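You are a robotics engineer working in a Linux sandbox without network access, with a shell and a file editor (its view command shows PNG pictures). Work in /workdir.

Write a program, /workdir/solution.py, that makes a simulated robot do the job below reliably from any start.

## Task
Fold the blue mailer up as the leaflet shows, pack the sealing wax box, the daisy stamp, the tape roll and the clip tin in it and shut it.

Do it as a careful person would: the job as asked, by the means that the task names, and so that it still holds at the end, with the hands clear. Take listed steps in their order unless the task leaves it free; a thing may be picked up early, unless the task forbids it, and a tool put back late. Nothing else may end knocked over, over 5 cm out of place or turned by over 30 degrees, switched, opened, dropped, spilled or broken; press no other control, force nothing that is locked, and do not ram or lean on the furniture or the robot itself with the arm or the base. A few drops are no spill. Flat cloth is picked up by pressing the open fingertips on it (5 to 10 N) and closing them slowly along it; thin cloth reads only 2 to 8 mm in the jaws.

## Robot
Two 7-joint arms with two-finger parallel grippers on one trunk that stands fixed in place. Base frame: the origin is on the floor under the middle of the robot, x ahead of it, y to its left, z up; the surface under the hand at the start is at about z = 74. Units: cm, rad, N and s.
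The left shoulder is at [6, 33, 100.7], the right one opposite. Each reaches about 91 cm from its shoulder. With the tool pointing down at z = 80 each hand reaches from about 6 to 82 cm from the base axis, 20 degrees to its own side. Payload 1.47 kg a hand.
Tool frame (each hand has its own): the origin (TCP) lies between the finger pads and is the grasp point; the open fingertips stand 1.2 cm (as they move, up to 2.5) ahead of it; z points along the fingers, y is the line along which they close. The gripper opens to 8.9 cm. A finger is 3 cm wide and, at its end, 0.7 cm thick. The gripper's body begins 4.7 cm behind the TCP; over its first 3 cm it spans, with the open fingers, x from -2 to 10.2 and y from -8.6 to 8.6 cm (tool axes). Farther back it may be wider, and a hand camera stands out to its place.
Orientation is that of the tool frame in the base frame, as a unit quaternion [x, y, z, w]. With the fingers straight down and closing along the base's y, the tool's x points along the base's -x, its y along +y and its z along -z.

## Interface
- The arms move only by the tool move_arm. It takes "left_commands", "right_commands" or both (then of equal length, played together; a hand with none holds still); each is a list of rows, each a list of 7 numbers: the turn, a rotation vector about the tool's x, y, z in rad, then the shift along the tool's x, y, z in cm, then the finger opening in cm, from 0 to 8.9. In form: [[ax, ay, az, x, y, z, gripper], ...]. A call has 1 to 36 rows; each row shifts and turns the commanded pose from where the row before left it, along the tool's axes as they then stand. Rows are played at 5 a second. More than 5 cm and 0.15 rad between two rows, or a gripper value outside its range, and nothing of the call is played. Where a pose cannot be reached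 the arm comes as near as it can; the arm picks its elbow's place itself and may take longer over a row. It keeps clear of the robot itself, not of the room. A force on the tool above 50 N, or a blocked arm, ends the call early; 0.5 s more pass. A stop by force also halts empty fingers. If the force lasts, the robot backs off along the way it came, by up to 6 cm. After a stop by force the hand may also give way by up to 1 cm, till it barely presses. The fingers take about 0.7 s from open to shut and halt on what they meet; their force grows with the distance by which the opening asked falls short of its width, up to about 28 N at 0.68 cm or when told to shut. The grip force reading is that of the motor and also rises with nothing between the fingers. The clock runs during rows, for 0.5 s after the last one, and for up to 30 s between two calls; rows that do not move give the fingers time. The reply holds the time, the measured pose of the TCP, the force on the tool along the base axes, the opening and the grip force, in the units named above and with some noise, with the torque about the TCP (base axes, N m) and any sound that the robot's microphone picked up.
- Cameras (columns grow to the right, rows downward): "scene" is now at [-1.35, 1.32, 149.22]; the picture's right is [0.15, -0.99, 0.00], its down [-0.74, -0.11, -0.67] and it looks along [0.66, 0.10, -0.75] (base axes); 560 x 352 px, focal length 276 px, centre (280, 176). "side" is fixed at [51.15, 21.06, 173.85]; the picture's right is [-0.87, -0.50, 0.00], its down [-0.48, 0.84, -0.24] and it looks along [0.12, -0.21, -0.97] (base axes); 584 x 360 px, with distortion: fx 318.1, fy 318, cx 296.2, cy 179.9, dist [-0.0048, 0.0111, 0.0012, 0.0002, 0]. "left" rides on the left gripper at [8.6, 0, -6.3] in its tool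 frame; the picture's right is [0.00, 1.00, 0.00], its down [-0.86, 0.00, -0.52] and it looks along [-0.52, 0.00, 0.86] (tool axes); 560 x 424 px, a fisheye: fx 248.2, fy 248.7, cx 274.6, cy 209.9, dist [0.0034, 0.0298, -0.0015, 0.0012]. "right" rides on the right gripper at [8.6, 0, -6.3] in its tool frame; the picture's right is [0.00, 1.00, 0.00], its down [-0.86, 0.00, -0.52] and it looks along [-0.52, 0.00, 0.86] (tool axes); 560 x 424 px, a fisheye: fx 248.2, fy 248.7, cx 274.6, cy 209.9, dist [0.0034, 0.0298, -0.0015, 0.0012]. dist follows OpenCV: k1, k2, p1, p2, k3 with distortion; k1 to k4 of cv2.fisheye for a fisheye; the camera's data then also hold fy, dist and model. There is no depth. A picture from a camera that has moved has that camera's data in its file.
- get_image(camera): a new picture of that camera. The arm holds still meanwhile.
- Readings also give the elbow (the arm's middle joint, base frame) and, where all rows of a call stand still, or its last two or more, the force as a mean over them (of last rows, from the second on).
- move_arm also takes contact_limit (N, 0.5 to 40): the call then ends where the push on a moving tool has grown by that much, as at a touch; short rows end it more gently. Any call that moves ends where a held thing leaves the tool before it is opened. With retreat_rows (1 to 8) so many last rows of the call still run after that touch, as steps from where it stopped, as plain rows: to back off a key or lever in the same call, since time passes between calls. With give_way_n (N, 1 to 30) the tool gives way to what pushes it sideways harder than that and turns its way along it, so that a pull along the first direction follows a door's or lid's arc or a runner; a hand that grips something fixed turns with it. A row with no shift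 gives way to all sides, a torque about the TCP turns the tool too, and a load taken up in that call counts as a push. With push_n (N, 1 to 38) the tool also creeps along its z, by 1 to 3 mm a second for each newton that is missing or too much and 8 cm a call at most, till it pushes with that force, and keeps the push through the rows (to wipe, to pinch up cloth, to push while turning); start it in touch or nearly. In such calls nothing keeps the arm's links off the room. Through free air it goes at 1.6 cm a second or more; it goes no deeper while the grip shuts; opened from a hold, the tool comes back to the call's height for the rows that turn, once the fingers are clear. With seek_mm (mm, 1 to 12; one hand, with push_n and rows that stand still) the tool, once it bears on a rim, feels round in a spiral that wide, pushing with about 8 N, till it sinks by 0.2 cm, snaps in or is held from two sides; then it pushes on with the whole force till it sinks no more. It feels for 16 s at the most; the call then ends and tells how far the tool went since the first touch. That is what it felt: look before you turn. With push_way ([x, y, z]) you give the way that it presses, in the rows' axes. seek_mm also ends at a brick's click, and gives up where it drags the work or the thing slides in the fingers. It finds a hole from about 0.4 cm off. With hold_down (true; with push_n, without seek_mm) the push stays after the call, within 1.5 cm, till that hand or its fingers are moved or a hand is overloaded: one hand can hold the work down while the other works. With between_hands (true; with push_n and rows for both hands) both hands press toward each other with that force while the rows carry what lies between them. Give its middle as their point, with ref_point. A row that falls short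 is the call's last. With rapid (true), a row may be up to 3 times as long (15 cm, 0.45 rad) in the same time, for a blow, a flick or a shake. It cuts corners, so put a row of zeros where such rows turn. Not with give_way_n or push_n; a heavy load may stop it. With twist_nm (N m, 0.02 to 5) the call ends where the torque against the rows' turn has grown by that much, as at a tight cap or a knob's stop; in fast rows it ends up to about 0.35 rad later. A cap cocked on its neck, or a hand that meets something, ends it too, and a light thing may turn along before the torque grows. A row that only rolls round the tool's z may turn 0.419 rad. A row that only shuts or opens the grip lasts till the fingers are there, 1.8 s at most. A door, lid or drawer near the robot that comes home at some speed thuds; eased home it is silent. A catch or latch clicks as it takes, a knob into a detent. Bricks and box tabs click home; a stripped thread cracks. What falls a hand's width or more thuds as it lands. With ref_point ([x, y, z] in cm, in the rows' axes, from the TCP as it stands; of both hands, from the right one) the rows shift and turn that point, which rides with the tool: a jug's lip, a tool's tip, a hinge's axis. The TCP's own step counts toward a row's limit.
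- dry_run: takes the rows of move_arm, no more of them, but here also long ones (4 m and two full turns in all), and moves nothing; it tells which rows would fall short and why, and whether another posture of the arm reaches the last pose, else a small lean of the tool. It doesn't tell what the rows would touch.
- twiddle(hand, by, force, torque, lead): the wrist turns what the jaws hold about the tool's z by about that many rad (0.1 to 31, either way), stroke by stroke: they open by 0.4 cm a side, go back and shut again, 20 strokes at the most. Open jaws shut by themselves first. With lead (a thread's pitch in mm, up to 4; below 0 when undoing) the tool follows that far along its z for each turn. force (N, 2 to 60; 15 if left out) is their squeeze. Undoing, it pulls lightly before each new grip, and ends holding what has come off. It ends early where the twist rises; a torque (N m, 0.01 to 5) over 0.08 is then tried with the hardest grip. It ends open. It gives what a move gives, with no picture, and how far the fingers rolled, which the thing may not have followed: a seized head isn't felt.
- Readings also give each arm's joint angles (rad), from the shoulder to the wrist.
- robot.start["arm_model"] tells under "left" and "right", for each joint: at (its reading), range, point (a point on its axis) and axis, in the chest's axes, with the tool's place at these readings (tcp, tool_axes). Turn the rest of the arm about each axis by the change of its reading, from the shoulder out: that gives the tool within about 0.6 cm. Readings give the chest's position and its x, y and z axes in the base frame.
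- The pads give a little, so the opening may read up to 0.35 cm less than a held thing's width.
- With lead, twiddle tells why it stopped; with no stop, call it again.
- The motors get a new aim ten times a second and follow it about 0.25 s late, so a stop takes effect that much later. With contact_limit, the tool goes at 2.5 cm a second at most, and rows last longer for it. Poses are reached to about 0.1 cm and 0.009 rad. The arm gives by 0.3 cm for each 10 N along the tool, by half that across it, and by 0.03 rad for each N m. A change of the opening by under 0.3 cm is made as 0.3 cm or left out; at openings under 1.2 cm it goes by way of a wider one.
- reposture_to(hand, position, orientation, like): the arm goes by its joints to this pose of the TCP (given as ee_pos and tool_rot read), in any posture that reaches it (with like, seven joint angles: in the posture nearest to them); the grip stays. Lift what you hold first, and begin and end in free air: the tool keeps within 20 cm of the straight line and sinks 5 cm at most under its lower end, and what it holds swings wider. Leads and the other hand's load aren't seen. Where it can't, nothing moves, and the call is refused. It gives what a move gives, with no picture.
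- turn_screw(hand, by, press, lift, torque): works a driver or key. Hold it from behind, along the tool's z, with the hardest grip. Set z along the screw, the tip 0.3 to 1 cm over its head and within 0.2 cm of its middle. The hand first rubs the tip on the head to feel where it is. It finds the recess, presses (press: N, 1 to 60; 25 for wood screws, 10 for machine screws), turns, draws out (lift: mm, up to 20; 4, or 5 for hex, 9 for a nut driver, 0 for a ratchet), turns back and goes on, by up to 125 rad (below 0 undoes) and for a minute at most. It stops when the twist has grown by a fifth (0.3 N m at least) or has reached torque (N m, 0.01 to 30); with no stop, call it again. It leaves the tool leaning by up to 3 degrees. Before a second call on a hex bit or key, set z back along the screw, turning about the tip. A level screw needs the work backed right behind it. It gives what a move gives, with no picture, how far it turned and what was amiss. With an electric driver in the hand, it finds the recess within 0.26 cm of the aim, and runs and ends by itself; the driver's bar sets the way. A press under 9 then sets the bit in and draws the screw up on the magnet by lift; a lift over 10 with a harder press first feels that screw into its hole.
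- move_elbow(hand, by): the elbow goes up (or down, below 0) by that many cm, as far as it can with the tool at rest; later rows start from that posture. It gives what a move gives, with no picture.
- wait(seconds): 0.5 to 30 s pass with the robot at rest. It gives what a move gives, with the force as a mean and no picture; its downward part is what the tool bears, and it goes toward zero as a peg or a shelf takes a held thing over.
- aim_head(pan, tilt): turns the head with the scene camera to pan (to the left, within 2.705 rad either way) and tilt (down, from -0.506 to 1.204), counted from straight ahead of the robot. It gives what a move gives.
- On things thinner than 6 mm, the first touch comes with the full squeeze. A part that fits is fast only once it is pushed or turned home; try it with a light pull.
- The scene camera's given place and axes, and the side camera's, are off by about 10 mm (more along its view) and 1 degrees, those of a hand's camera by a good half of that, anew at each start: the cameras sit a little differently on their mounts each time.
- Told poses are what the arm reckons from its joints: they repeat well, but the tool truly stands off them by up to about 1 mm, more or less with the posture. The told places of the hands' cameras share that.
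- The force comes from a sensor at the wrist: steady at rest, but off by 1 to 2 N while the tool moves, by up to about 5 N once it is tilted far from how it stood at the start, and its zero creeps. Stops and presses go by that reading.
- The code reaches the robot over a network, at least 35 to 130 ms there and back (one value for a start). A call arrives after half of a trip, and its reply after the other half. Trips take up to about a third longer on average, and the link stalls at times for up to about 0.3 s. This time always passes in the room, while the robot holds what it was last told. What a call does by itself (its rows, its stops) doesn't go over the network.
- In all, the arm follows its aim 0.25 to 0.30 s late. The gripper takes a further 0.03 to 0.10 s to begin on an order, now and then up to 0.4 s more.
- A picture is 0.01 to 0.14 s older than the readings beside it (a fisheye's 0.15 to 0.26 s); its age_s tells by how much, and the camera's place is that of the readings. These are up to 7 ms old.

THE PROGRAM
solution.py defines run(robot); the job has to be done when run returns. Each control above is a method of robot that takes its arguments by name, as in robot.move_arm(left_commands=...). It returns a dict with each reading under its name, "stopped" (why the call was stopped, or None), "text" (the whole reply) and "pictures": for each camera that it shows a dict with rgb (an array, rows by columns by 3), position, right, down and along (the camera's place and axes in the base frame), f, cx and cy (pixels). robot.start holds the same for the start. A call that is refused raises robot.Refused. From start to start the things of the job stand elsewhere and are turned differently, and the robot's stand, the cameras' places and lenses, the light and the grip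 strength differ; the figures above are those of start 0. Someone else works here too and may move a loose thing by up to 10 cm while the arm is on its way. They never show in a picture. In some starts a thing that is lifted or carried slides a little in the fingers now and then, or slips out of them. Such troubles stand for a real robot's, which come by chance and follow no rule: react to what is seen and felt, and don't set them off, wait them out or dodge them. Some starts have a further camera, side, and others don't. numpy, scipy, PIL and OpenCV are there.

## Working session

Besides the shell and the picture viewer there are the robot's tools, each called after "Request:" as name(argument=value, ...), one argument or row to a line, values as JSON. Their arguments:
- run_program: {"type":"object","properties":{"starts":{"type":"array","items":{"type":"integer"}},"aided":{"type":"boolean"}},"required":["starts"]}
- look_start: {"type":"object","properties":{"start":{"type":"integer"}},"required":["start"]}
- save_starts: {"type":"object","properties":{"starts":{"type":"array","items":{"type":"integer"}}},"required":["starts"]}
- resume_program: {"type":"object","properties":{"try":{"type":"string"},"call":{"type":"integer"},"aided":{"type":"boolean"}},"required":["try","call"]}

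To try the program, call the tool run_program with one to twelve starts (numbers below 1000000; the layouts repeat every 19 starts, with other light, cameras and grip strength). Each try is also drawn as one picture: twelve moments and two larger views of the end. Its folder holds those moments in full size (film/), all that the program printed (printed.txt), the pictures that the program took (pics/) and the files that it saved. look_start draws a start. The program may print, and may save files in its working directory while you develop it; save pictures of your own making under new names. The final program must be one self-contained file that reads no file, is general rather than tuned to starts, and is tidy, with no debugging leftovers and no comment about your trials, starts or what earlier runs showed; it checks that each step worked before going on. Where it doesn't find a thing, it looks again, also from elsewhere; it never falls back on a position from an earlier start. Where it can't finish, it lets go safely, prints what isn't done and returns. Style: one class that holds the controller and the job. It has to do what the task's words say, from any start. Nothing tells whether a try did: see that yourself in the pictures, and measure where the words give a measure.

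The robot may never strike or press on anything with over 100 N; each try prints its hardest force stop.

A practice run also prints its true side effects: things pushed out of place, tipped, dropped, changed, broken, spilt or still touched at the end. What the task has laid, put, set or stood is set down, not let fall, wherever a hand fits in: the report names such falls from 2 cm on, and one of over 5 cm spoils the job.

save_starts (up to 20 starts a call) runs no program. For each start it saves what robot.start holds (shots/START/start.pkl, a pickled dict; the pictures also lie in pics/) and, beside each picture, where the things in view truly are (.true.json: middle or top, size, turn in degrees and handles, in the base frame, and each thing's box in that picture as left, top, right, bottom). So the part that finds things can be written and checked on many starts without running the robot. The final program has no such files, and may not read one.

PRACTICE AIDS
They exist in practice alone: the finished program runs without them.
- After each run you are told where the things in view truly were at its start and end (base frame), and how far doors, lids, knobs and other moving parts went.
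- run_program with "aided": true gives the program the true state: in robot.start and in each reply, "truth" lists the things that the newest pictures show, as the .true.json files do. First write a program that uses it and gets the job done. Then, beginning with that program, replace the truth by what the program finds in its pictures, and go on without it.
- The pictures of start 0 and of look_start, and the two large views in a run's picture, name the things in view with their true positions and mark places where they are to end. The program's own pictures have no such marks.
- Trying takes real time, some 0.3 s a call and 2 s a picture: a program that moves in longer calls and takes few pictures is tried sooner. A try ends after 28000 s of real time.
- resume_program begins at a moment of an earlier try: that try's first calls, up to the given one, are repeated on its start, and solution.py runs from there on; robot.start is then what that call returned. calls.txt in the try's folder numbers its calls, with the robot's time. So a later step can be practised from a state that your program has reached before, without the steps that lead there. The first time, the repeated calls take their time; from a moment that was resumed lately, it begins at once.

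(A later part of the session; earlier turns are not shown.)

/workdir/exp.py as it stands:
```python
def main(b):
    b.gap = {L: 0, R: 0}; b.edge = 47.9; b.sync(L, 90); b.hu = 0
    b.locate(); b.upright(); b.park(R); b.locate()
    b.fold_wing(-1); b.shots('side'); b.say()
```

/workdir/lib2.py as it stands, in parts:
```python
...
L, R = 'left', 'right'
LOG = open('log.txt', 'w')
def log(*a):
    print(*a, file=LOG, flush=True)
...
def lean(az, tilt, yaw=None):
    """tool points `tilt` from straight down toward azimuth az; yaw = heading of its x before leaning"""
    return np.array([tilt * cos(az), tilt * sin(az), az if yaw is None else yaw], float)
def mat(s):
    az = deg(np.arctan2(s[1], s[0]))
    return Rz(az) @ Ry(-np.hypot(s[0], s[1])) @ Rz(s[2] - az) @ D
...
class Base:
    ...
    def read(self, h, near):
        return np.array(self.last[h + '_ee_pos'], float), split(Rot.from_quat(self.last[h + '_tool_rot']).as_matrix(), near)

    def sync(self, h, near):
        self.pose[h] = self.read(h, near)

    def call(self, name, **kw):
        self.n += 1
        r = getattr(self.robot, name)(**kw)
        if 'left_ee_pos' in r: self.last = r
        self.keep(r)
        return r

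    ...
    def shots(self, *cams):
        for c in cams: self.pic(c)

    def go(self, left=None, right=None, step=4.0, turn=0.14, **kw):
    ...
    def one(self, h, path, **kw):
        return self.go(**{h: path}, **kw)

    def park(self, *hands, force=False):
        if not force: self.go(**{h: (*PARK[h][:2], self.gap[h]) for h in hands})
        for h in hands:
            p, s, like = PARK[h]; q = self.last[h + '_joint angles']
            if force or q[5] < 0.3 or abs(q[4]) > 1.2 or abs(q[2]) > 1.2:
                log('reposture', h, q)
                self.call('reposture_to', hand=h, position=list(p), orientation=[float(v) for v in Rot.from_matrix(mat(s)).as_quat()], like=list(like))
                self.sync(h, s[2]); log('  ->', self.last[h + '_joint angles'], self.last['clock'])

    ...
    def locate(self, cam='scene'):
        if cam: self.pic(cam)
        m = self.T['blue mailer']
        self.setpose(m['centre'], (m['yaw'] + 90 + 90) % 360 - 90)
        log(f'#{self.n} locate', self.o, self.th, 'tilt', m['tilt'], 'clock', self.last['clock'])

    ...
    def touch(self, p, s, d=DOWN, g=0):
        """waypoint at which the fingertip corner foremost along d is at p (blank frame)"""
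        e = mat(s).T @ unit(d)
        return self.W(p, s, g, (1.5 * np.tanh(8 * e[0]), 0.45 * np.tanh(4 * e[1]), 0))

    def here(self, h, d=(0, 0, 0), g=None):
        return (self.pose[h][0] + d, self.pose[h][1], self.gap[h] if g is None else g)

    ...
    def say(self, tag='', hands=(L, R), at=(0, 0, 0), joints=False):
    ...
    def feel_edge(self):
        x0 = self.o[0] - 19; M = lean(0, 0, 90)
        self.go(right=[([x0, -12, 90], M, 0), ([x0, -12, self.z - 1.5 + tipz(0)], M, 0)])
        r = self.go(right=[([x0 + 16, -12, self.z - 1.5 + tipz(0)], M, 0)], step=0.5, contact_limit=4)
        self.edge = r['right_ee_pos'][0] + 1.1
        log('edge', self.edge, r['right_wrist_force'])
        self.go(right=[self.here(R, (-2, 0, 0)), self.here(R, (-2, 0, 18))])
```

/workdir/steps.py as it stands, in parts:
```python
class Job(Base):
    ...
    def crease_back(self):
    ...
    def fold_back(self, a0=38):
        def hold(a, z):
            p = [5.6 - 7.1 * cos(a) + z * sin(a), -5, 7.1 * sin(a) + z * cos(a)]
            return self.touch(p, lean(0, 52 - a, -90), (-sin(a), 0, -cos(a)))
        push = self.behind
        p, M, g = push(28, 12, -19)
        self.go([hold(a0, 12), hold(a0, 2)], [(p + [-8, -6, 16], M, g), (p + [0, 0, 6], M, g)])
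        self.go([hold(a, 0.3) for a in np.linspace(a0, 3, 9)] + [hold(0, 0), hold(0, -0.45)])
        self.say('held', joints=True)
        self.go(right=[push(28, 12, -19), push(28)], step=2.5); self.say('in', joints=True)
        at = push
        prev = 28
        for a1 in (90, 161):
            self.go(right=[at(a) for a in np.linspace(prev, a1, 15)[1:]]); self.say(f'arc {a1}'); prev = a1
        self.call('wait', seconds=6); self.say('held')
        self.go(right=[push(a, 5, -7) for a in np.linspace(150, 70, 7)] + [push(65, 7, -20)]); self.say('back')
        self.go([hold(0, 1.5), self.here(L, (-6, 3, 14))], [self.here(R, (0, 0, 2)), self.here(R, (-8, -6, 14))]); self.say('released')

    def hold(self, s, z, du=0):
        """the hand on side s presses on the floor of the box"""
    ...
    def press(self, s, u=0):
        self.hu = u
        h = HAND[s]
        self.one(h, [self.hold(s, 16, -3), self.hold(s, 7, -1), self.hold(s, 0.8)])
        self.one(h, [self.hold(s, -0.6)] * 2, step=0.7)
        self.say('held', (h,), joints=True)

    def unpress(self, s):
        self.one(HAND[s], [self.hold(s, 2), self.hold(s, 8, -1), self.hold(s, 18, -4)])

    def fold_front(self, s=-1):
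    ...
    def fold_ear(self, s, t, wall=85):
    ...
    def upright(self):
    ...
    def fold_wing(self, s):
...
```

Request:
resume_program(
  try="024_start12",
  call=54,
  aided=true,
)

```text
start 12: the program ran to its end; ended at 143 s after 4 calls; force stops 0; side effects: none; picture: runs/025_start12/film.png
truly, at the start (base frame, cm): blue mailer middle [59.0, 17.5, 74.1], turned -72.0 degrees; sealing wax box middle [56.3, -18.9, 75.4], turned 168.0 degrees; blue mailer inside top [59.4, 17.7, 74.2], turned -72.0 degrees; daisy stamp middle [67.8, -12.3, 75.5], turned 75.0 degrees; tape roll middle [66.7, -20.3, 75.4], turned 82.0 degrees; clip tin middle [56.9, -10.9, 75.4], turned 97.0 degrees; gift tray middle [61.3, -15.5, 74.6], turned 82.0 degrees; blue mailer front wall middle [51.0, 14.9, 74.1], turned to 0.0 degrees (shut 90.0, open 0.0); blue mailer left front ear middle [47.6, 25.7, 74.1], turned to -0.0 degrees (shut 90.0, open 0.0); blue mailer right front ear middle [54.6, 4.2, 74.1], turned to -0.0 degrees (shut 90.0, open 0.0); blue mailer left outer wall middle [55.3, 28.9, 74.1], turned to -0.0 degrees (shut 90.0, open 0.0); blue mailer right inner wall middle [64.6, 0.4, 74.1], turned to 0.0 degrees (shut 90.0, open 0.0); blue mailer left wall top middle [54.3, 31.8, 74.1], turned to 0.0 degrees (shut 90.0, open 0.0); blue mailer right wall top middle [63.7, 3.3, 74.1], turned to 0.0 degrees (shut 90.0, open 0.0); blue mailer right outer wall middle [62.7, 6.2, 74.1], turned to -0.0 degrees (shut 90.0, open 0.0); blue mailer left inner wall middle [53.4, 34.7, 74.1], turned to 0.0 degrees (shut 90.0, open 0.0)
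truly, at the end (base frame, cm): blue mailer middle [51.2, 24.6, 74.1], turned -92.0 degrees; sealing wax box middle [56.3, -18.9, 75.4], turned 168.0 degrees; blue mailer inside top [51.6, 24.6, 74.2], turned -92.0 degrees; daisy stamp middle [67.8, -12.3, 75.5], turned 75.0 degrees; tape roll middle [66.7, -20.3, 75.4], turned 82.0 degrees; clip tin middle [56.9, -10.9, 75.4], turned 97.0 degrees; blue mailer left outer wall middle [51.6, 36.5, 74.1], turned to 0.0 degrees (shut 90.0, open 0.0); blue mailer left back ear middle [58.2, 35.6, 76.6], turned to -15.7 degrees (shut 90.0, open 0.0); blue mailer back wall middle [57.3, 24.4, 76.9], turned to 80.7 degrees (shut 90.0, open 0.0); blue mailer left lid wing middle [60.2, 34.7, 85.0], turned to -1.5 degrees (shut 90.0, open 0.0); blue mailer left wall top middle [51.6, 39.6, 74.1], turned to 0.2 degrees (shut 90.0, open 0.0); blue mailer lid middle [59.8, 24.3, 84.8], turned to -12.8 degrees (shut 90.0, open 0.0); blue mailer left front ear middle [43.2, 36.1, 74.2], turned to 0.0 degrees (shut 90.0, open 0.0); blue mailer front wall middle [42.8, 24.8, 74.2], turned to 1.1 degrees (shut 90.0, open 0.0); blue mailer left inner wall middle [51.7, 42.6, 74.1], turned to -0.0 degrees (shut 90.0, open 0.0); blue mailer right front ear middle [42.6, 13.5, 74.2], turned to 0.0 degrees (shut 90.0, open 0.0)
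truly, parts that move: blue mailer front wall turns from 90 (shut) to 0 (open) degrees: 0 at the start, 0 to 6.2 on the way, 1.1 at the end; blue mailer left front ear turns from 90 (shut) to 0 (open) degrees: -0 at the start, -0 to -0 on the way, 0 at the end; blue mailer right front ear turns from 90 (shut) to 0 (open) degrees: -0 at the start, -0 to -0 on the way, 0 at the end; blue mailer left outer wall turns from 90 (shut) to 0 (open) degrees: -0 at the start, -0 to 0.5 on the way, 0 at the end; blue mailer right inner wall turns from 90 (shut) to 0 (open) degrees: 0 at the start, 0 to 0 on the way, -0 at the end; blue mailer left wall top turns from 90 (shut) to 0 (open) degrees: 0 at the start, 0 to 0.2 on the way, 0.2 at the end; blue mailer right wall top turns from 90 (shut) to 0 (open) degrees: 0 at the start, 0 to 0.1 on the way, 0.1 at the end; blue mailer right outer wall turns from 90 (shut) to 0 (open) degrees: -0 at the start, -0 to 0.5 on the way, 0.1 at the end
```

```bash
cd /workdir && ./lg
```

```text
== /workdir/runs/025_start12
#1 locate [51.2 24.6 74. ] -2.0 tilt 0 clock 141.0
#2 !! right hand out of reach, approached as far as the arm can: row 5 (row 5: the arm would meet the other arm; short by 3.3 cm and 0.087 rad)
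#2 resync right 11.91 0.088 [0.864, 0.216, 0.129, 2.159, -0.897, 0.428, 1.485]
#2 STOP: L [0.4 5.9 4.0] F[0.7 0.2 0.0] g0.0 J[0.7 1.1 -1.3 1.7 -1.9 -1.4 3.0] R [-10.4 -11.0 13.0] F[-0.4 0.6 -0.2] g0.0 J[0.9 0.2 0.1 2.2 -0.9 0.4 1.5] | [0.0 0.0 0.1] y0 t0 Lback ear -16, back 81, Llid wing -2, lid -13, front 1 
```

```bash
cd /workdir && ls runs/025*; cat runs/025*/calls.txt | tr '\n' ';' | cut -c1-2500; echo; cat runs/024*/calls.txt | tr '\n' ';' | cut -c1-2500; echo; head -32 runs/024*/log.txt | cut -c1-260; cat runs/025*/printed.txt | head
```

```text
calls.txt
film
film.png
log.txt
pics
printed.txt
solution.py
1 3.4 s reposture_to;2 7.0 s reposture_to;3 10.0 s move_arm;4 13.8 s move_arm;5 15.6 s move_arm;6 19.4 s move_arm;7 20.8 s move_arm;8 24.7 s move_arm;9 26.3 s move_arm;10 26.4 s get_image;11 30.0 s move_arm;12 31.4 s move_arm;13 35.1 s move_arm;14 38.6 s move_arm;15 40.8 s move_arm;16 43.0 s move_arm;17 46.1 s reposture_to;18 50.7 s move_arm;19 53.5 s move_arm;20 56.4 s move_arm;21 59.8 s move_arm;22 63.2 s move_arm;23 69.8 s wait;24 72.8 s move_arm;25 74.7 s move_arm;26 79.5 s move_arm;27 79.6 s reposture_to;28 79.7 s get_image;29 81.7 s move_arm;30 83.0 s move_arm;31 85.6 s move_arm;32 86.8 s move_arm;33 93.4 s wait;34 94.8 s move_arm;35 95.7 s move_arm;36 95.8 s get_image;37 101.7 s move_arm;38 103.1 s move_arm;39 104.2 s move_arm;40 106.4 s move_arm;41 106.5 s get_image;42 113.0 s move_arm;43 114.2 s move_arm;44 114.3 s get_image;45 118.7 s move_arm;46 122.9 s move_arm;47 126.5 s wait;48 129.2 s move_arm;49 129.2 s get_image;50 131.3 s move_arm;51 134.7 s move_arm;52 138.3 s wait;53 141.0 s move_arm;54 141.0 s get_image;55 141.1 s get_image;56 142.9 s move_arm;57 143.0 s get_image;58 143.1 s get_image;

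1 3.4 s reposture_to;2 7.0 s reposture_to;3 10.0 s move_arm;4 13.8 s move_arm;5 15.6 s move_arm;6 19.4 s move_arm;7 20.8 s move_arm;8 24.7 s move_arm;9 26.3 s move_arm;10 26.4 s get_image;11 30.0 s move_arm;12 31.4 s move_arm;13 35.1 s move_arm;14 38.6 s move_arm;15 40.8 s move_arm;16 43.0 s move_arm;17 46.1 s reposture_to;18 50.7 s move_arm;19 53.5 s move_arm;20 56.4 s move_arm;21 59.8 s move_arm;22 63.2 s move_arm;23 69.8 s wait;24 72.8 s move_arm;25 74.7 s move_arm;26 79.5 s move_arm;27 84.7 s reposture_to;28 84.7 s get_image;29 88.8 s move_arm;30 90.0 s move_arm;31 93.8 s move_arm;32 98.4 s move_arm;33 105.0 s wait;34 108.2 s move_arm;35 110.2 s move_arm;36 110.3 s get_image;37 116.1 s move_arm;38 117.5 s move_arm;39 118.6 s move_arm;40 120.0 s move_arm;41 120.1 s get_image;42 126.3 s move_arm;43 127.5 s move_arm;44 127.6 s get_image;45 132.1 s move_arm;46 135.5 s move_arm;47 139.1 s wait;48 141.7 s move_arm;49 141.8 s get_image;50 143.9 s move_arm;51 147.3 s move_arm;52 150.9 s wait;53 153.7 s move_arm;54 153.8 s get_image;55 157.2 s move_arm;56 159.4 s move_arm;57 161.7 s move_arm;58 161.8 s get_image;59 163.6 s move_arm;60 165.0 s move_arm;61 166.6 s move_arm;62 167.8 s move_arm;63 167.9 s get_image;64 169.3 s move_arm;65 171.0 s move_arm;66 171.1 s get_image;67 172.3 s move_arm;68 173.7 s move_arm;69 175.2 s move_arm;70 176.5 s move_arm;71 177.9 s move_arm;72 178.0 s get_image;73 178.1 s get_image;

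#0 locate [59.  17.5 74. ] 18.0 tilt 0 clock 0.0
reposture left [1.07, -0.426, -0.398, 2.105, -0.162, 1.435, -2.417]
  -> [-0.066, -0.403, -0.016, 2.227, -0.005, 1.314, -0.077] 3.4
reposture right [1.426, -0.471, -0.848, 2.101, -0.354, 1.379, -2.435]
  -> [0.721, -0.054, -0.147, 1.892, -0.007, 1.304, 0.054] 7.0
#4 !! stopped in row 16 (right hand): the force on the tool changed by as much as was asked; the commanded pose now lies on the row's line, as far along as the tool got
#4 resync right 9.32 0.007 [0.67, 0.372, -0.187, 2.286, 0.141, 0.499, -1.203]
edge 47.78 [-0.8, -0.1, 0.3]
#7 pressed: L [-0.2 12.7 0.5] F[-2.9 1.2 9.3] R [0.6 -12.9 1.0] F[-2.0 0.6 4.0] | [0.1 -0.0 0.1] y0 t0  
#8 dragged: L [0.7 12.5 0.5] F[1.1 -2.3 7.9] R [0.4 -12.8 1.0] F[1.7 -0.6 5.8] | [1.5 -0.5 0.1] y5 t0  
#10 locate [50.8 24.7 74. ] -3.0 tilt 0 clock 26.3
#12 held: L [8.1 3.0 0.7] F[-1.7 0.4 12.0] g0.0 J[0.2 0.8 -0.2 1.5 0.1 1.2 -0.0] R [-11.1 -3.6 -2.6] F[-1.2 0.6 -0.1] g0.0 J[1.9 1.0 -0.7 1.9 0.6 0.1 0.5] | [0.3 0.0 0.1] y1 t0  
#13 arc: L [8.2 3.0 0.7] F[-0.0 0.5 11.9] g0.0 J[0.2 0.8 -0.2 1.5 0.1 1.2 -0.0] R [5.9 -3.5 13.8] F[-2.2 -0.2 0.1] g0.0 J[1.7 0.9 -0.9 1.8 0.5 -0.1 0.4] | [6.2 0.0 5.7] y2 t91 back 92, front 6 
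#14 back: L [8.2 3.0 0.7] F[-0.8 0.8 11.7] R [-17.4 -13.6 13.1] F[-0.3 0.7 0.0] | [1.6 -0.1 3.5] y2 t38 back 38, front 1 
#15 released: L [10.8 2.9 22.5] F[0.5 -0.1 0.7] R [-17.3 -13.6 13.1] F[-0.4 0.4 -0.1] | [1.6 -0.1 3.5] y2 t38  
reposture right [2.512, 0.171, -2.021, 1.908, 0.159, 1.302, -0.079]
  -> [0.586, -0.056, -0.017, 1.895, 0.002, 1.3, 0.049] 46.1
#19 held: L [-1.2 -5.2 0.8] F[-3.8 -1.3 16.2] g0.0 J[1.5 1.1 -1.0 2.8 -0.1 -1.0 -0.4] R [17.6 -19.2 11.3] F[-1.5 1.6 0.5] g0.0 J[0.3 0.8 -0.1 1.5 1.6 1.1 -0.7] | [0.4 -0.2 0.1] y1 t0 back 35 
#20 in: L [-1.2 -5.2 0.8] F[-4.0 -1.3 16.7] g0.0 J[1.5 1.1 -1.0 2.8 -0.1 -1.0 -0.4] R [17.5 -10.6 5.1] F[-1.5 1.6 0.4] g0.0 J[0.4 1.1 -0.0 1.3 1.6 1.0 -0.7] | [0.5 -0.2 0.1] y2 t0 back 36 
#21 arc 90: L [-1.2 -5.1 0.8] F[-5.5 -0.7 17.0] R [6.9 -7.1 6.5] F[-0.1 1.5 1.3] | [0.4 -0.1 0.6] y2 t9 Rlid wing 1, back 89 
#22 arc 161: L [-1.2 -5.1 0.8] F[-5.3 -0.3 16.2] R [3.4 -5.5 2.8] F[11.0 -3.7 9.9] | [0.4 -0.1 0.1] y1 t0 Rback ear -22, lid -22, back 149 
#23 held: L [-1.2 -5.1 0.8] F[-5.4 0.0 16.5] R [3.1 -5.3 2.7] F[9.2 -2.7 9.1] | [0.4 -0.1 0.1] y1 t0 Rback ear -28, lid -26, back 152 
#24 back: L [-1.2 -5.1 0.8] F[-4.9 -0.2 16.9] R [9.9 -20.0 6.0] F[-1.6 1.6 0.5] | [0.4 -0.1 0.1] y1 t0 back 86, Rback ear -12, lid -11 
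#25 released: L [-7.4 -2.3 13.8] F[-0.2 0.5 -1.6] R [2.3 -26.4 19.9] F[-1.5 1.5 0.6] | [0.4 -0.1 0.1] y1 t0  
reposture left [1.019, 0.738, -1.777, 1.766, -2.423, -1.562, 2.304]
  -> [-0.077, -0.401, -0.005, 2.225, -0.005, 1.318, -0.086] 84.7
#28 locate [51.2 24.6 74. ] -2.0 tilt 0 clock 84.7
#30 held: L [1.1 3.2 0.7] F[-4.3 0.4 14.5] g0.0 J[-0.1 0.4 0.1 2.2 0.5 0.6 1.1] | [0.1 0.0 0.1] y0 t0 back 85, Lback ear -16 
#32 arc: L [1.4 4.6 0.2] F[0.2 0.9 12.2] g0.0 J[-0.1 0.4 0.1 2.2 0.5 0.6 1.1] R [-1.9 -4.2 2.2] F[-5.0 -3.5 8.4] g0.0 J[0.7 0.8 0.3 1.6 -0.8 0.6 1.2] | [0.7 -0.1 0.1] y3 t0 front 145, back 83, Rfront ear -11, Lfront ear -11 
#33 held: L [1.4 3.2 0.7] F[0.4 0.4 11.9] R [-3.1 -4.6 1.5] F[-2.8 -1.6 6.1] | [0.7 0.0 0.1] y3 t0 front 148, Rfront ear -26, Lfront ear -26 
#34 back: L [1.4 3.2 0.7] F[-0.0 0.7 12.2] R [-12.5 -9.6 11.2] F[-0.1 0.8 0.2] | [0.7 0.0 0.1] y3 t0 front 87, Lfront ear -10, Rfront ear -10 
#36 locate [51.8 24.5 74. ] 1.0 tilt 0 clock 110.2
```

View /workdir/runs/025_start12/film.png

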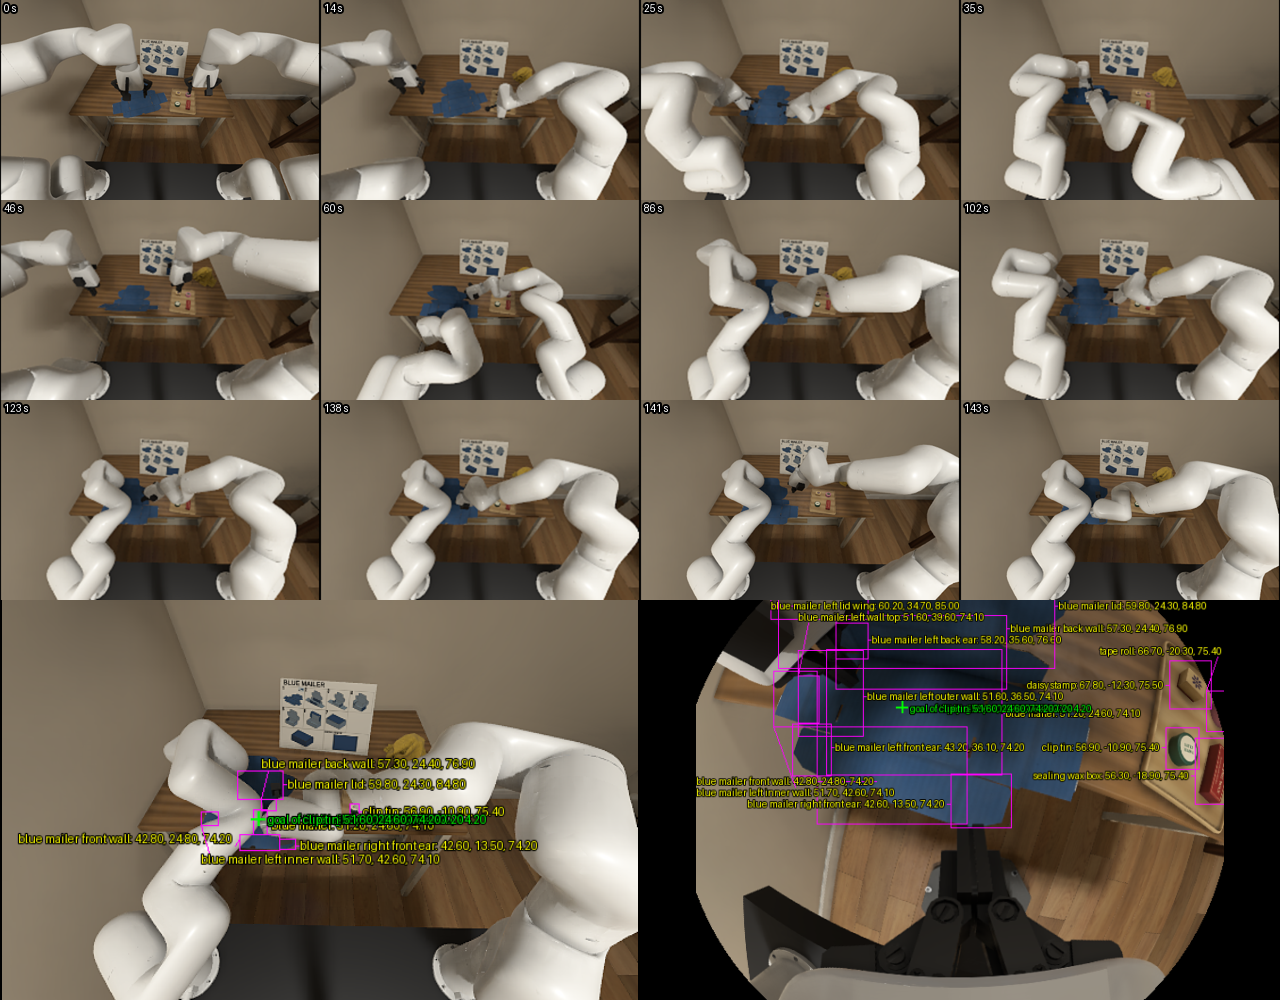

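```bash
cd /workdir
python3 - <<'E'
s=open('lib2.py').read()
s=s.replace("""                self.call('reposture_to', hand=h, position=list(p), orientation=[float(v) for v in Rot.from_matrix(mat(s)).as_quat()], like=list(like))
""","""                for i in range(4):
                    try:
                        self.call('reposture_to', hand=h, position=list(p), orientation=[float(v) for v in Rot.from_matrix(mat(s)).as_quat()], like=list(like)); break
                    except self.robot.Refused as e: log('refused', e)
""")
open('lib2.py','w').write(s)
s=open('steps.py').read()
s=s.replace("""        self.call('wait', seconds=6); self.say('held')
        self.go(right=[push""","""        self.call('wait', seconds=20); self.say('held')
        self.go(right=[push""")
s=s.replace("""self.here(R, (-8, -6, 14))]); self.say('released')
""","""self.here(R, (-8, -6, 14))]); self.say('released')
        self.one(L, self.touch([-3, -2, 20], lean(0, 0, -90))); self.say('untilted', joints=True)
""")
s=s.replace("""        self.call('wait', seconds=6); self.say('held')
        self.one(h, [arc""","""        self.call('wait', seconds=12); self.say('held')
        self.one(h, [arc""")
open('steps.py','w').write(s)
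open('exp.py','w').write('''def main(b):
    b.locate(None); b.park(L, R, force=True); b.feel_edge()
    def place(dx, th):
        for i in range(3):
            if abs(b.o[0] - b.edge - dx) < 0.7 and abs(b.th - th) < 2.5 and abs(b.o[1] - 24) < 1: break
            b.place(b.edge + dx, 24, th); b.locate()
    place(3.5, -3)
    b.crease_back(); b.park(L, R); b.fold_back(); b.park(L, R); b.locate()
    b.press(1, 0.5); b.fold_front(-1); b.unpress(1); b.locate()
    place(3.2, -3)
    b.press(1); b.locate()
    b.fold_ear(-1, 1); b.locate(); b.fold_ear(-1, -1); b.locate()
    b.upright(); b.locate()
    b.fold_wing(-1); b.shots('side'); b.say()

''')
E
./mk
```

```text
(no output)
```

Request:
run_program(
  starts=[12],
  aided=true,
)

```text
start 12: the program ran to its end; ended at 215 s after 72 calls; force stops 0; side effects: mailer is still touched; mailer right side is still touched; mailer right inner is still touched; picture: runs/026_start12/film.png
truly, at the start (base frame, cm): blue mailer middle [59.0, 17.5, 74.1], turned -72.0 degrees; sealing wax box middle [56.3, -18.9, 75.4], turned 168.0 degrees; blue mailer inside top [59.4, 17.7, 74.2], turned -72.0 degrees; daisy stamp middle [67.8, -12.3, 75.5], turned 75.0 degrees; tape roll middle [66.7, -20.3, 75.4], turned 82.0 degrees; clip tin middle [56.9, -10.9, 75.4], turned 97.0 degrees; gift tray middle [61.3, -15.5, 74.6], turned 82.0 degrees; blue mailer front wall middle [51.0, 14.9, 74.1], turned to 0.0 degrees (shut 90.0, open 0.0); blue mailer left front ear middle [47.6, 25.7, 74.1], turned to -0.0 degrees (shut 90.0, open 0.0); blue mailer right front ear middle [54.6, 4.2, 74.1], turned to -0.0 degrees (shut 90.0, open 0.0); blue mailer left outer wall middle [55.3, 28.9, 74.1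], turned to -0.0 degrees (shut 90.0, open 0.0); blue mailer right inner wall middle [64.6, 0.4, 74.1], turned to 0.0 degrees (shut 90.0, open 0.0); blue mailer left wall top middle [54.3, 31.8, 74.1], turned to 0.0 degrees (shut 90.0, open 0.0); blue mailer right wall top middle [63.7, 3.3, 74.1], turned to 0.0 degrees (shut 90.0, open 0.0); blue mailer right outer wall middle [62.7, 6.2, 74.1], turned to -0.0 degrees (shut 90.0, open 0.0); blue mailer left inner wall middle [53.4, 34.7, 74.1], turned to 0.0 degrees (shut 90.0, open 0.0)
truly, at the end (base frame, cm): blue mailer middle [52.2, 24.3, 74.1], turned -86.0 degrees; sealing wax box middle [56.3, -18.9, 75.4], turned 168.0 degrees; blue mailer inside top [52.6, 24.3, 74.2], turned -86.0 degrees; daisy stamp middle [67.8, -12.3, 75.5], turned 75.0 degrees; tape roll middle [66.7, -20.3, 75.4], turned 82.0 degrees; clip tin middle [56.9, -10.9, 75.4], turned 97.0 degrees; blue mailer right wall top middle [52.8, 15.5, 79.8], turned to 86.1 degrees (shut 90.0, open 0.0); blue mailer right inner wall middle [52.6, 18.5, 79.6], turned to 7.9 degrees (shut 90.0, open 0.0); blue mailer right front ear middle [49.5, 15.3, 76.9], turned to 91.6 degrees (shut 90.0, open 0.0); blue mailer right outer wall middle [52.8, 15.2, 77.0], turned to 89.9 degrees (shut 90.0, open 0.0); blue mailer back wall middle [57.9, 24.6, 77.0], turned to 86.8 degrees (shut 90.0, open 0.0); blue mailer front wall middle [46.5, 23.9, 76.9], turned to 87.5 degrees (shut 90.0, open 0.0); blue mailer right back ear middle [56.0, 15.6, 76.9], turned to 89.5 degrees (shut 90.0, open 0.0); blue mailer left outer wall middle [51.5, 36.2, 74.1], turned to 0.1 degrees (shut 90.0, open 0.0); blue mailer left front ear middle [45.4, 35.2, 76.8], turned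 to -8.8 degrees (shut 90.0, open 0.0); blue mailer left back ear middle [57.9, 35.9, 76.8], turned to -15.0 degrees (shut 90.0, open 0.0)
truly, parts that move: blue mailer front wall turns from 90 (shut) to 0 (open) degrees: 0 at the start, 0 to 146.7 on the way, 87.5 at the end; blue mailer left front ear turns from 90 (shut) to 0 (open) degrees: -0 at the start, -21.3 to -0 on the way, -8.8 at the end; blue mailer right front ear turns from 90 (shut) to 0 (open) degrees: -0 at the start, -21.3 to 160.5 on the way, 91.6 at the end; blue mailer left outer wall turns from 90 (shut) to 0 (open) degrees: -0 at the start, -0 to 0.5 on the way, 0.1 at the end; blue mailer right inner wall turns from 90 (shut) to 0 (open) degrees: 0 at the start, 0 to 13 on the way, 7.9 at the end; blue mailer left wall top turns from 90 (shut) to 0 (open) degrees: 0 at the start, 0 to 0.3 on the way, 0.3 at the end; blue mailer right wall top turns from 90 (shut) to 0 (open) degrees: 0 at the start, 0 to 86.1 on the way, 86.1 at the end; blue mailer right outer wall turns from 90 (shut) to 0 (open) degrees: -0 at the start, -0 to 90.5 on the way, 89.9 at the end
```

```bash
cd /workdir && ./lg | tail -n +20 | cut -c1-250
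```

```text
#20 in: L [-1.2 -5.1 0.8] F[-4.3 -0.3 17.2] g0.0 J[1.5 1.1 -1.0 2.8 -0.0 -1.0 -0.4] R [17.6 -10.7 5.2] F[-1.5 1.6 0.5] g0.0 J[0.4 1.1 -0.0 1.3 1.6 1.0 -0.7] | [0.4 -0.2 0.1] y1 t1  
#21 arc 90: L [-1.2 -5.1 0.8] F[-4.2 -0.3 17.0] R [7.1 -7.1 6.6] F[-0.2 0.7 2.0] | [0.3 -0.1 0.5] y1 t8 Rlid wing 1, back 87 
#22 arc 161: L [-1.2 -5.1 0.8] F[-5.2 0.2 17.1] R [3.7 -5.4 2.7] F[12.0 -2.1 8.7] | [0.3 -0.1 0.1] y1 t0 Rback ear -17, lid -19, back 147 
#23 held: L [-1.3 -5.0 0.8] F[-5.9 0.6 17.5] R [3.2 -5.3 2.6] F[8.5 -1.8 7.7] | [0.2 -0.1 0.1] y1 t0 Rback ear -28, lid -26, back 151 
#24 back: L [-1.4 -5.0 0.7] F[-7.8 0.9 17.1] R [10.1 -19.9 5.9] F[-1.6 1.5 0.5] | [0.1 0.0 0.6] y1 t10 back 84, Rback ear -14, lid -11 
#25 released: L [-7.4 -2.3 13.9] F[0.1 0.5 -1.4] R [2.4 -26.3 19.9] F[-1.5 1.4 0.5] | [0.2 0.0 0.1] y1 t0 back 79 
#26 untilted: L [-3.0 -2.0 20.0] F[0.2 0.0 0.2] g0.0 J[1.1 0.8 -1.4 1.6 -2.3 -1.4 1.1] R [2.4 -26.3 19.9] F[-1.4 1.5 0.6] g0.0 J[0.3 0.3 -0.1 2.1 1.4 1.3 -0.8] | [0.2 0.0 0.1] y1 t0  
reposture left [1.026, 0.71, -1.761, 1.763, -2.443, -1.546, 2.325]
  -> [-0.061, -0.4, -0.017, 2.22, -0.007, 1.321, -0.077] 103.2
#29 locate [50.9 24.7 74. ] -2.0 tilt 0 clock 103.2
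#31 held: L [0.7 3.2 0.7] F[-5.9 0.3 17.5] g0.0 J[-0.1 0.3 0.1 2.3 0.5 0.6 1.1] | [0.1 0.0 0.1] y0 t0 Lback ear -15 
#33 arc: L [1.0 4.7 0.2] F[-0.7 0.7 14.6] g0.0 J[-0.1 0.3 0.1 2.3 0.5 0.6 1.1] R [-1.7 -4.1 2.3] F[-6.1 -3.2 9.6] g0.0 J[0.7 0.8 0.3 1.6 -0.8 0.6 1.2] | [0.5 0.0 0.1] y2 t0 front 146, Rfront ear -17, Lfront ear -17 
#34 held: L [1.0 3.3 0.7] F[0.1 0.8 14.1] R [-3.0 -4.6 1.8] F[-5.1 -3.1 9.5] | [0.6 0.0 0.1] y2 t0 Rfront ear -21, Lfront ear -21 
#35 back: L [1.0 3.3 0.7] F[-0.8 1.1 14.4] R [-12.3 -9.7 11.1] F[-0.3 0.6 -0.1] | [0.6 0.0 0.1] y2 t0 front 87, Lfront ear -9, Rfront ear -9 
#37 locate [51.3 24.7 74. ] 0.0 tilt 0 clock 136.0
#39 pressed: L [0.4 12.8 0.4] F[-3.4 -0.9 11.9] R [0.3 -12.8 1.0] F[-2.4 -0.8 7.1] | [0.1 0.1 0.1] y0 t0  
#40 dragged: L [0.5 13.1 0.4] F[-3.4 2.8 11.0] R [0.5 -12.6 1.0] F[1.1 3.0 5.4] | [0.4 0.4 0.1] y1 t0  
#42 locate [51.2 24.1 74. ] -3.0 tilt 0 clock 146.0
#44 held: L [0.2 3.3 0.7] F[-5.5 -0.1 17.7] g0.0 J[-0.1 0.3 0.1 2.2 0.6 0.6 1.1] | [0.0 0.0 0.1] y0 t0  
#45 locate [51.2 24.1 74. ] -3.0 tilt 0 clock 154.3
#46 at ear: R [8.3 -11.9 2.0] F[-1.4 1.9 0.7] g0.0 J[-0.2 1.2 0.9 1.5 0.1 0.5 0.3] | [0.1 0.2 0.1] y0 t0 Rback ear -10, back 86 
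#47 earbR 160: R [3.0 -5.8 1.4] F[-1.3 1.0 0.7] | [0.1 0.2 0.1] y0 t0 Rback ear 157, back 81 
#49 back: R [-0.8 -14.4 12.6] F[-0.8 1.2 0.7] | [0.1 0.2 0.1] y0 t0 back 80, Rback ear 89 
#50 locate [51.3 24.3 74. ] -3.0 tilt 0 clock 168.5
#51 at ear: R [-8.8 -12.2 1.9] F[-0.7 1.0 0.0] g0.0 J[0.7 0.5 0.2 2.2 -0.2 -0.0 1.1] | [0.0 0.0 0.1] y0 t0  
#52 earfR 160: R [-2.9 -6.2 1.7] F[-0.0 0.5 0.2] | [0.1 0.0 0.1] y1 t0 Rfront ear 159, front 83 
#54 back: R [0.9 -14.2 12.5] F[-0.4 0.8 0.0] | [0.1 0.0 0.1] y1 t0 front 81 
#55 locate [51.4 24.3 74. ] -2.0 tilt 0 clock 181.1
#57 front up: L [0.4 3.2 0.7] F[-1.1 2.3 14.5] R [-6.6 -4.6 3.5] F[-3.0 0.6 0.2] | [0.2 0.0 0.1] y1 t0 front 92, Rfront ear 92 
#58 out: L [0.4 3.2 0.7] F[-0.9 2.5 14.6] R [-12.2 -9.6 11.0] F[-0.2 0.2 -0.1] | [0.2 0.0 0.1] y1 t0 front 88 
#60 back up: L [0.4 3.3 0.7] F[-1.4 4.9 14.7] R [7.6 -7.3 5.4] F[4.2 -8.6 3.2] | [0.3 0.1 0.1] y2 t0 Rlid wing -0, back 92, lid -17 
#61 out: L [0.4 3.4 0.7] F[-0.6 4.9 14.0] R [2.6 -26.4 19.8] F[-1.5 1.3 0.5] | [0.4 0.2 0.1] y3 t0 back 88, lid -12 
#62 locate [51.8 24.5 74. ] 1.0 tilt 0 clock 197.0
#63 under: R [-5.6 -13.2 -3.0] F[-0.2 0.2 -0.4] g0.0 J[-1.6 -0.8 2.5 2.0 -0.5 0.2 1.6] | [0.0 0.0 0.1] y0 t0  
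#64 wing: R [-5.5 -10.3 3.1] F[-0.1 -1.2 0.2] | [0.4 -0.2 0.1] y3 t0 Router 90 
#65 K0: R [-5.4 -10.1 8.6] F[0.1 -0.2 -0.4] | [0.4 -0.2 0.1] y3 t0 Rinner 2, Rwall top 3, Router 89 
   gap 0.0 22.8
#66 K1: R [-5.0 -9.5 9.3] F[-0.9 0.9 0.4] | [0.4 -0.2 0.1] y3 t0 Rinner 3, Rwall top 4, Router 90 
   gap 0.0 22.7
#67 K2: R [-0.7 -9.3 7.8] F[-1.3 0.6 1.8] | [0.4 -0.2 0.1] y3 t0 Rinner 13, Rwall top 26, back 87, Rback ear 91 
   gap 4.49 0.1
#68 K3: R [-0.8 -7.9 6.6] F[-1.4 1.1 1.5] | [0.4 -0.2 0.1] y3 t0 Rwall top 54 
   gap 4.49 0.5
#69 resync right 0.30 0.047 [-1.742, -1.203, 1.904, 1.328, -1.649, -0.908, 3.065]
#69 K4: R [-0.5 -7.5 5.8] F[0.0 0.7 0.8] | [0.4 -0.2 0.1] y3 t0 Rwall top 83, Rinner 8, Rback ear 90 
   gap 4.49 0.7
#70 !! right hand out of reach, approached as far as the arm can: row 1 (row 1: joint 7 at its end (1 is at the shoulder); short by 0.6 cm and 0.122 rad)
#70 resync right 1.60 0.361 [-1.74, -1.203, 1.906, 1.332, -1.648, -0.906, 3.061]
#70 STOP: L [0.3 2.9 0.7] F[1.9 2.0 13.1] g0.0 J[-0.1 0.3 0.1 2.2 0.6 0.6 1.0] R [-0.4 -7.5 5.6] F[-0.3 0.5 0.6] g4.0 J[-1.7 -1.2 1.9 1.3 -1.6 -0.9 3.1] | [0.4 -0.2 0.1] y3 t0 Rwall top 86 
```

```bash
cd /workdir
python3 - <<'E'
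s=open('lib2.py').read()
s=s.replace("""        r = getattr(self.robot, name)(**kw)
""","""        before = {h: self.last[h + '_joint angles'] for h in (L, R)}
        r = getattr(self.robot, name)(**kw)
        if name == 'move_arm':
            REC.append((self.n, kw, before, {h: r[h + '_joint angles'] for h in (L, R)}, r['stopped'])); pickle.dump((self.robot.start.get('arm_model'), REC), open('rec.pkl', 'wb'))
""").replace("LOG = open","REC = []\nLOG = open")
open('lib2.py','w').write(s)
open('exp.py','w').write('''def main(b):
    b.gap = {L: 0, R: 0}; b.edge = 47.8; b.sync(L, 90); b.hu = 0
    b.say('start', joints=True); b.park(R); b.park(R, force=True); b.locate()
    b.fold_wing(-1); b.shots('side'); b.say()

''')
E
./mk; sed -n 60,63p runs/026*/calls.txt; cat kin.py
```

```text
60 193.9 s move_arm
61 197.0 s move_arm
62 197.1 s get_image
63 202.1 s move_arm
import numpy as np, pickle
from scipy.spatial.transform import Rotation as Rot
class Arm:
    def __init__(s, m, chest=(0,0,100.7)):
        s.q0=np.array(m['at']); s.rng=np.array(m['range']); s.pt=np.array(m['point'])+chest; s.ax=np.array(m['axis']); s.ax/=np.linalg.norm(s.ax,axis=1)[:,None]
        s.tcp=np.array(m['tcp'])+chest; s.M=Rot.from_matrix(np.array(m['tool_axes']).T).as_matrix()
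    def fk(s,q):
        Rm=np.eye(3); t=np.zeros(3); P=[];A=[]
        for i in range(7):
            p=Rm@s.pt[i]+t; a=Rm@s.ax[i]; P.append(p); A.append(a)
            th=q[i]-s.q0[i]; K=np.array([[0,-a[2],a[1]],[a[2],0,-a[0]],[-a[1],a[0],0]]); Q=np.eye(3)+np.sin(th)*K+(1-np.cos(th))*K@K
            Rm=Q@Rm; t=Q@(t-p)+p
        return Rm@s.tcp+t, Rm@s.M, np.array(P), np.array(A)
    def ik(s,q,p,M,it=30):
        q=np.array(q,float)
        for k in range(it):
            c,N,P,A=s.fk(q)
            e=np.r_[(p-c)/30,Rot.from_matrix(M@N.T).as_rotvec()]
            if np.linalg.norm(e)<1e-3: break
            J=np.vstack([np.cross(A,c-P).T/30,A.T])
            m=np.minimum(q-s.rng[:,0],s.rng[:,1]-q); w=np.clip(m/0.4,0.05,1)
            d=w*((J*w).T@np.linalg.solve((J*w)@(J*w).T+2e-3*np.eye(6),e))
            q=np.clip(q+d*min(1,0.3/np.abs(d).max()),s.rng[:,0],s.rng[:,1])
        c,N,P,A=s.fk(q)
        return q,np.linalg.norm(p-c),Rot.from_matrix(M@N.T).magnitude()
def arms(start=0):
    st=pickle.load(open(f'/workdir/shots/{start}/start.pkl','rb'))
    return {h:Arm(st['arm_model'][h]) for h in ('left','right')}
```

Request:
resume_program(
  try="026_start12",
  call=62,
  aided=true,
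)

```text
start 12: the program crashed; ended at 197 s after 0 calls; force stops 0; side effects: mailer is still touched; picture: runs/027_start12/film.png
truly, at the start (base frame, cm): blue mailer middle [59.0, 17.5, 74.1], turned -72.0 degrees; sealing wax box middle [56.3, -18.9, 75.4], turned 168.0 degrees; blue mailer inside top [59.4, 17.7, 74.2], turned -72.0 degrees; daisy stamp middle [67.8, -12.3, 75.5], turned 75.0 degrees; tape roll middle [66.7, -20.3, 75.4], turned 82.0 degrees; clip tin middle [56.9, -10.9, 75.4], turned 97.0 degrees; gift tray middle [61.3, -15.5, 74.6], turned 82.0 degrees; blue mailer front wall middle [51.0, 14.9, 74.1], turned to 0.0 degrees (shut 90.0, open 0.0); blue mailer left front ear middle [47.6, 25.7, 74.1], turned to -0.0 degrees (shut 90.0, open 0.0); blue mailer right front ear middle [54.6, 4.2, 74.1], turned to -0.0 degrees (shut 90.0, open 0.0); blue mailer left outer wall middle [55.3, 28.9, 74.1], turned to -0.0 degrees (shut 90.0, open 0.0); blue mailer right inner wall middle [64.6, 0.4, 74.1], turned to 0.0 degrees (shut 90.0, open 0.0); blue mailer left wall top middle [54.3, 31.8, 74.1], turned to 0.0 degrees (shut 90.0, open 0.0); blue mailer right wall top middle [63.7, 3.3, 74.1], turned to 0.0 degrees (shut 90.0, open 0.0); blue mailer right outer wall middle [62.7, 6.2, 74.1], turned to -0.0 degrees (shut 90.0, open 0.0); blue mailer left inner wall middle [53.4, 34.7, 74.1], turned to 0.0 degrees (shut 90.0, open 0.0)
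truly, at the end (base frame, cm): blue mailer middle [51.6, 24.3, 74.1], turned -92.0 degrees; sealing wax box middle [56.3, -18.9, 75.4], turned 168.0 degrees; blue mailer inside top [52.0, 24.2, 74.2], turned -92.0 degrees; daisy stamp middle [67.8, -12.3, 75.5], turned 75.0 degrees; tape roll middle [66.7, -20.3, 75.4], turned 82.0 degrees; clip tin middle [56.9, -10.9, 75.4], turned 97.0 degrees; blue mailer back wall middle [57.3, 24.0, 77.0], turned to 87.2 degrees (shut 90.0, open 0.0); blue mailer front wall middle [45.8, 24.5, 76.9], turned to 87.3 degrees (shut 90.0, open 0.0); blue mailer left outer wall middle [52.0, 36.2, 74.1], turned to 0.0 degrees (shut 90.0, open 0.0); blue mailer left back ear middle [58.4, 35.2, 76.8], turned to -15.0 degrees (shut 90.0, open 0.0); blue mailer left front ear middle [45.9, 35.7, 76.8], turned to -7.6 degrees (shut 90.0, open 0.0); blue mailer left wall top middle [52.1, 39.3, 74.1], turned to 0.3 degrees (shut 90.0, open 0.0); blue mailer lid middle [58.9, 24.0, 85.1], turned to -12.7 degrees (shut 90.0, open 0.0); blue mailer left lid wing middle [59.3, 34.4, 85.3], turned to 0.1 degrees (shut 90.0, open 0.0); blue mailer right front ear middle [48.0, 15.6, 76.9], turned to 91.2 degrees (shut 90.0, open 0.0); blue mailer left inner wall middle [52.2, 42.3, 74.1], turned to -0.0 degrees (shut 90.0, open 0.0)
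truly, parts that move: blue mailer front wall turns from 90 (shut) to 0 (open) degrees: 0 at the start, 0 to 146.1 on the way, 87.3 at the end; blue mailer left front ear turns from 90 (shut) to 0 (open) degrees: -0 at the start, -19.6 to -0 on the way, -7.6 at the end; blue mailer right front ear turns from 90 (shut) to 0 (open) degrees: -0 at the start, -19.6 to 159.9 on the way, 91.2 at the end; blue mailer left outer wall turns from 90 (shut) to 0 (open) degrees: -0 at the start, -0 to 0.5 on the way, 0 at the end; blue mailer right inner wall turns from 90 (shut) to 0 (open) degrees: 0 at the start, 0 to 0 on the way, -0 at the end; blue mailer left wall top turns from 90 (shut) to 0 (open) degrees: 0 at the start, 0 to 0.3 on the way, 0.3 at the end; blue mailer right wall top turns from 90 (shut) to 0 (open) degrees: 0 at the start, 0 to 0.1 on the way, 0.1 at the end; blue mailer right outer wall turns from 90 (shut) to 0 (open) degrees: -0 at the start, -0 to 0.5 on the way, 0 at the end
Traceback (most recent call last):
  File "solution.py", line 320, in run
    try: main(b)
         ~~~~^^^
  File "solution.py", line 314, in main
    b.say('start', joints=True); b.park(R); b.park(R, force=True); b.locate()
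    ~~~~~^^^^^^^^^^^^^^^^^^^^^^
  File "solution.py", line 170, in say
    s = ' '.join(f"{h[0].upper()} {f(self.tip(h, at))} F{f(self.B.T @ np.array(r[h + '_wrist_force']))}" + (f" g{r[h + '_finger_gap']} J{f(r[h + '_joint angles'])}" if joints else '') for h in hands)
  File "solution.py", line 170, in <genexpr>
    s = ' '.join(f"{h[0].upper()} {f(self.tip(h, at))} F{f(self.B.T @ np.array(r[h + '_wrist_force']))}" + (f" g{r[h + '_finger_gap']} J{f(r[h + '_joint angles'])}" if joints else '') for h in hands)
                                     ~~~~~~~~^^^^^^^
  File "solution.py", line 166, in tip
    return self.B.T @ (p - self.o)
           ^^^^^^
AttributeError: 'Job' object has no attribute 'B'
```

```bash
cd /workdir && ./lg | cut -c1-250
```

```text
== /workdir/runs/027_start12
```

```bash
cd /workdir && sed -i "s/b.say('start', joints=True); b.park(R);/b.locate(); b.say('start', joints=True); b.park(R);/" exp.py && ./mk
```

```text
(no output)
```

Request:
resume_program(
  try="026_start12",
  call=62,
  aided=true,
)

```text
start 12: the program ran to its end; ended at 228 s after 21 calls; force stops 0; side effects: mailer is still touched; picture: runs/028_start12/film.png
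truly, at the start (base frame, cm): blue mailer middle [59.0, 17.5, 74.1], turned -72.0 degrees; sealing wax box middle [56.3, -18.9, 75.4], turned 168.0 degrees; blue mailer inside top [59.4, 17.7, 74.2], turned -72.0 degrees; daisy stamp middle [67.8, -12.3, 75.5], turned 75.0 degrees; tape roll middle [66.7, -20.3, 75.4], turned 82.0 degrees; clip tin middle [56.9, -10.9, 75.4], turned 97.0 degrees; gift tray middle [61.3, -15.5, 74.6], turned 82.0 degrees; blue mailer front wall middle [51.0, 14.9, 74.1], turned to 0.0 degrees (shut 90.0, open 0.0); blue mailer left front ear middle [47.6, 25.7, 74.1], turned to -0.0 degrees (shut 90.0, open 0.0); blue mailer right front ear middle [54.6, 4.2, 74.1], turned to -0.0 degrees (shut 90.0, open 0.0); blue mailer left outer wall middle [55.3, 28.9, 74.1], turned to -0.0 degrees (shut 90.0, open 0.0); blue mailer right inner wall middle [64.6, 0.4, 74.1], turned to 0.0 degrees (shut 90.0, open 0.0); blue mailer left wall top middle [54.3, 31.8, 74.1], turned to 0.0 degrees (shut 90.0, open 0.0); blue mailer right wall top middle [63.7, 3.3, 74.1], turned to 0.0 degrees (shut 90.0, open 0.0); blue mailer right outer wall middle [62.7, 6.2, 74.1], turned to -0.0 degrees (shut 90.0, open 0.0); blue mailer left inner wall middle [53.4, 34.7, 74.1], turned to 0.0 degrees (shut 90.0, open 0.0)
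truly, at the end (base frame, cm): blue mailer middle [52.0, 24.2, 74.1], turned -90.0 degrees; sealing wax box middle [56.3, -18.9, 75.4], turned 168.0 degrees; blue mailer inside top [52.4, 24.2, 74.2], turned -90.0 degrees; daisy stamp middle [67.8, -12.3, 75.5], turned 75.0 degrees; tape roll middle [66.7, -20.3, 75.4], turned 82.0 degrees; clip tin middle [56.9, -10.9, 75.4], turned 97.0 degrees; blue mailer front wall middle [46.2, 24.1, 76.9], turned to 87.1 degrees (shut 90.0, open 0.0); blue mailer back wall middle [58.0, 24.2, 76.9], turned to 81.1 degrees (shut 90.0, open 0.0); blue mailer left outer wall middle [51.9, 36.1, 74.1], turned to 0.0 degrees (shut 90.0, open 0.0); blue mailer left front ear middle [45.8, 35.4, 76.8], turned to -7.6 degrees (shut 90.0, open 0.0); blue mailer right wall top middle [52.0, 15.3, 79.9], turned to 77.6 degrees (shut 90.0, open 0.0); blue mailer left back ear middle [58.5, 35.4, 76.7], turned to -15.0 degrees (shut 90.0, open 0.0); blue mailer right front ear middle [48.8, 15.3, 76.9], turned to 89.4 degrees (shut 90.0, open 0.0); blue mailer left wall top middle [51.9, 39.2, 74.1], turned to 0.3 degrees (shut 90.0, open 0.0); blue mailer right inner wall middle [52.0, 15.9, 77.1], turned to 95.5 degrees (shut 90.0, open 0.0); blue mailer right outer wall middle [52.0, 15.1, 77.0], turned to 89.3 degrees (shut 90.0, open 0.0)
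truly, parts that move: blue mailer front wall turns from 90 (shut) to 0 (open) degrees: 0 at the start, 0 to 87.3 on the way, 87.1 at the end; blue mailer left front ear turns from 90 (shut) to 0 (open) degrees: -0 at the start, -7.6 to -0 on the way, -7.6 at the end; blue mailer right front ear turns from 90 (shut) to 0 (open) degrees: -0 at the start, -0 to 97.6 on the way, 89.4 at the end; blue mailer left outer wall turns from 90 (shut) to 0 (open) degrees: -0 at the start, -0 to -0 on the way, 0 at the end; blue mailer right inner wall turns from 90 (shut) to 0 (open) degrees: 0 at the start, 0 to 95.5 on the way, 95.5 at the end; blue mailer left wall top turns from 90 (shut) to 0 (open) degrees: 0 at the start, 0 to 0.3 on the way, 0.3 at the end; blue mailer right wall top turns from 90 (shut) to 0 (open) degrees: 0 at the start, 0 to 103.5 on the way, 77.6 at the end; blue mailer right outer wall turns from 90 (shut) to 0 (open) degrees: -0 at the start, -0 to 90.7 on the way, 89.3 at the end
```

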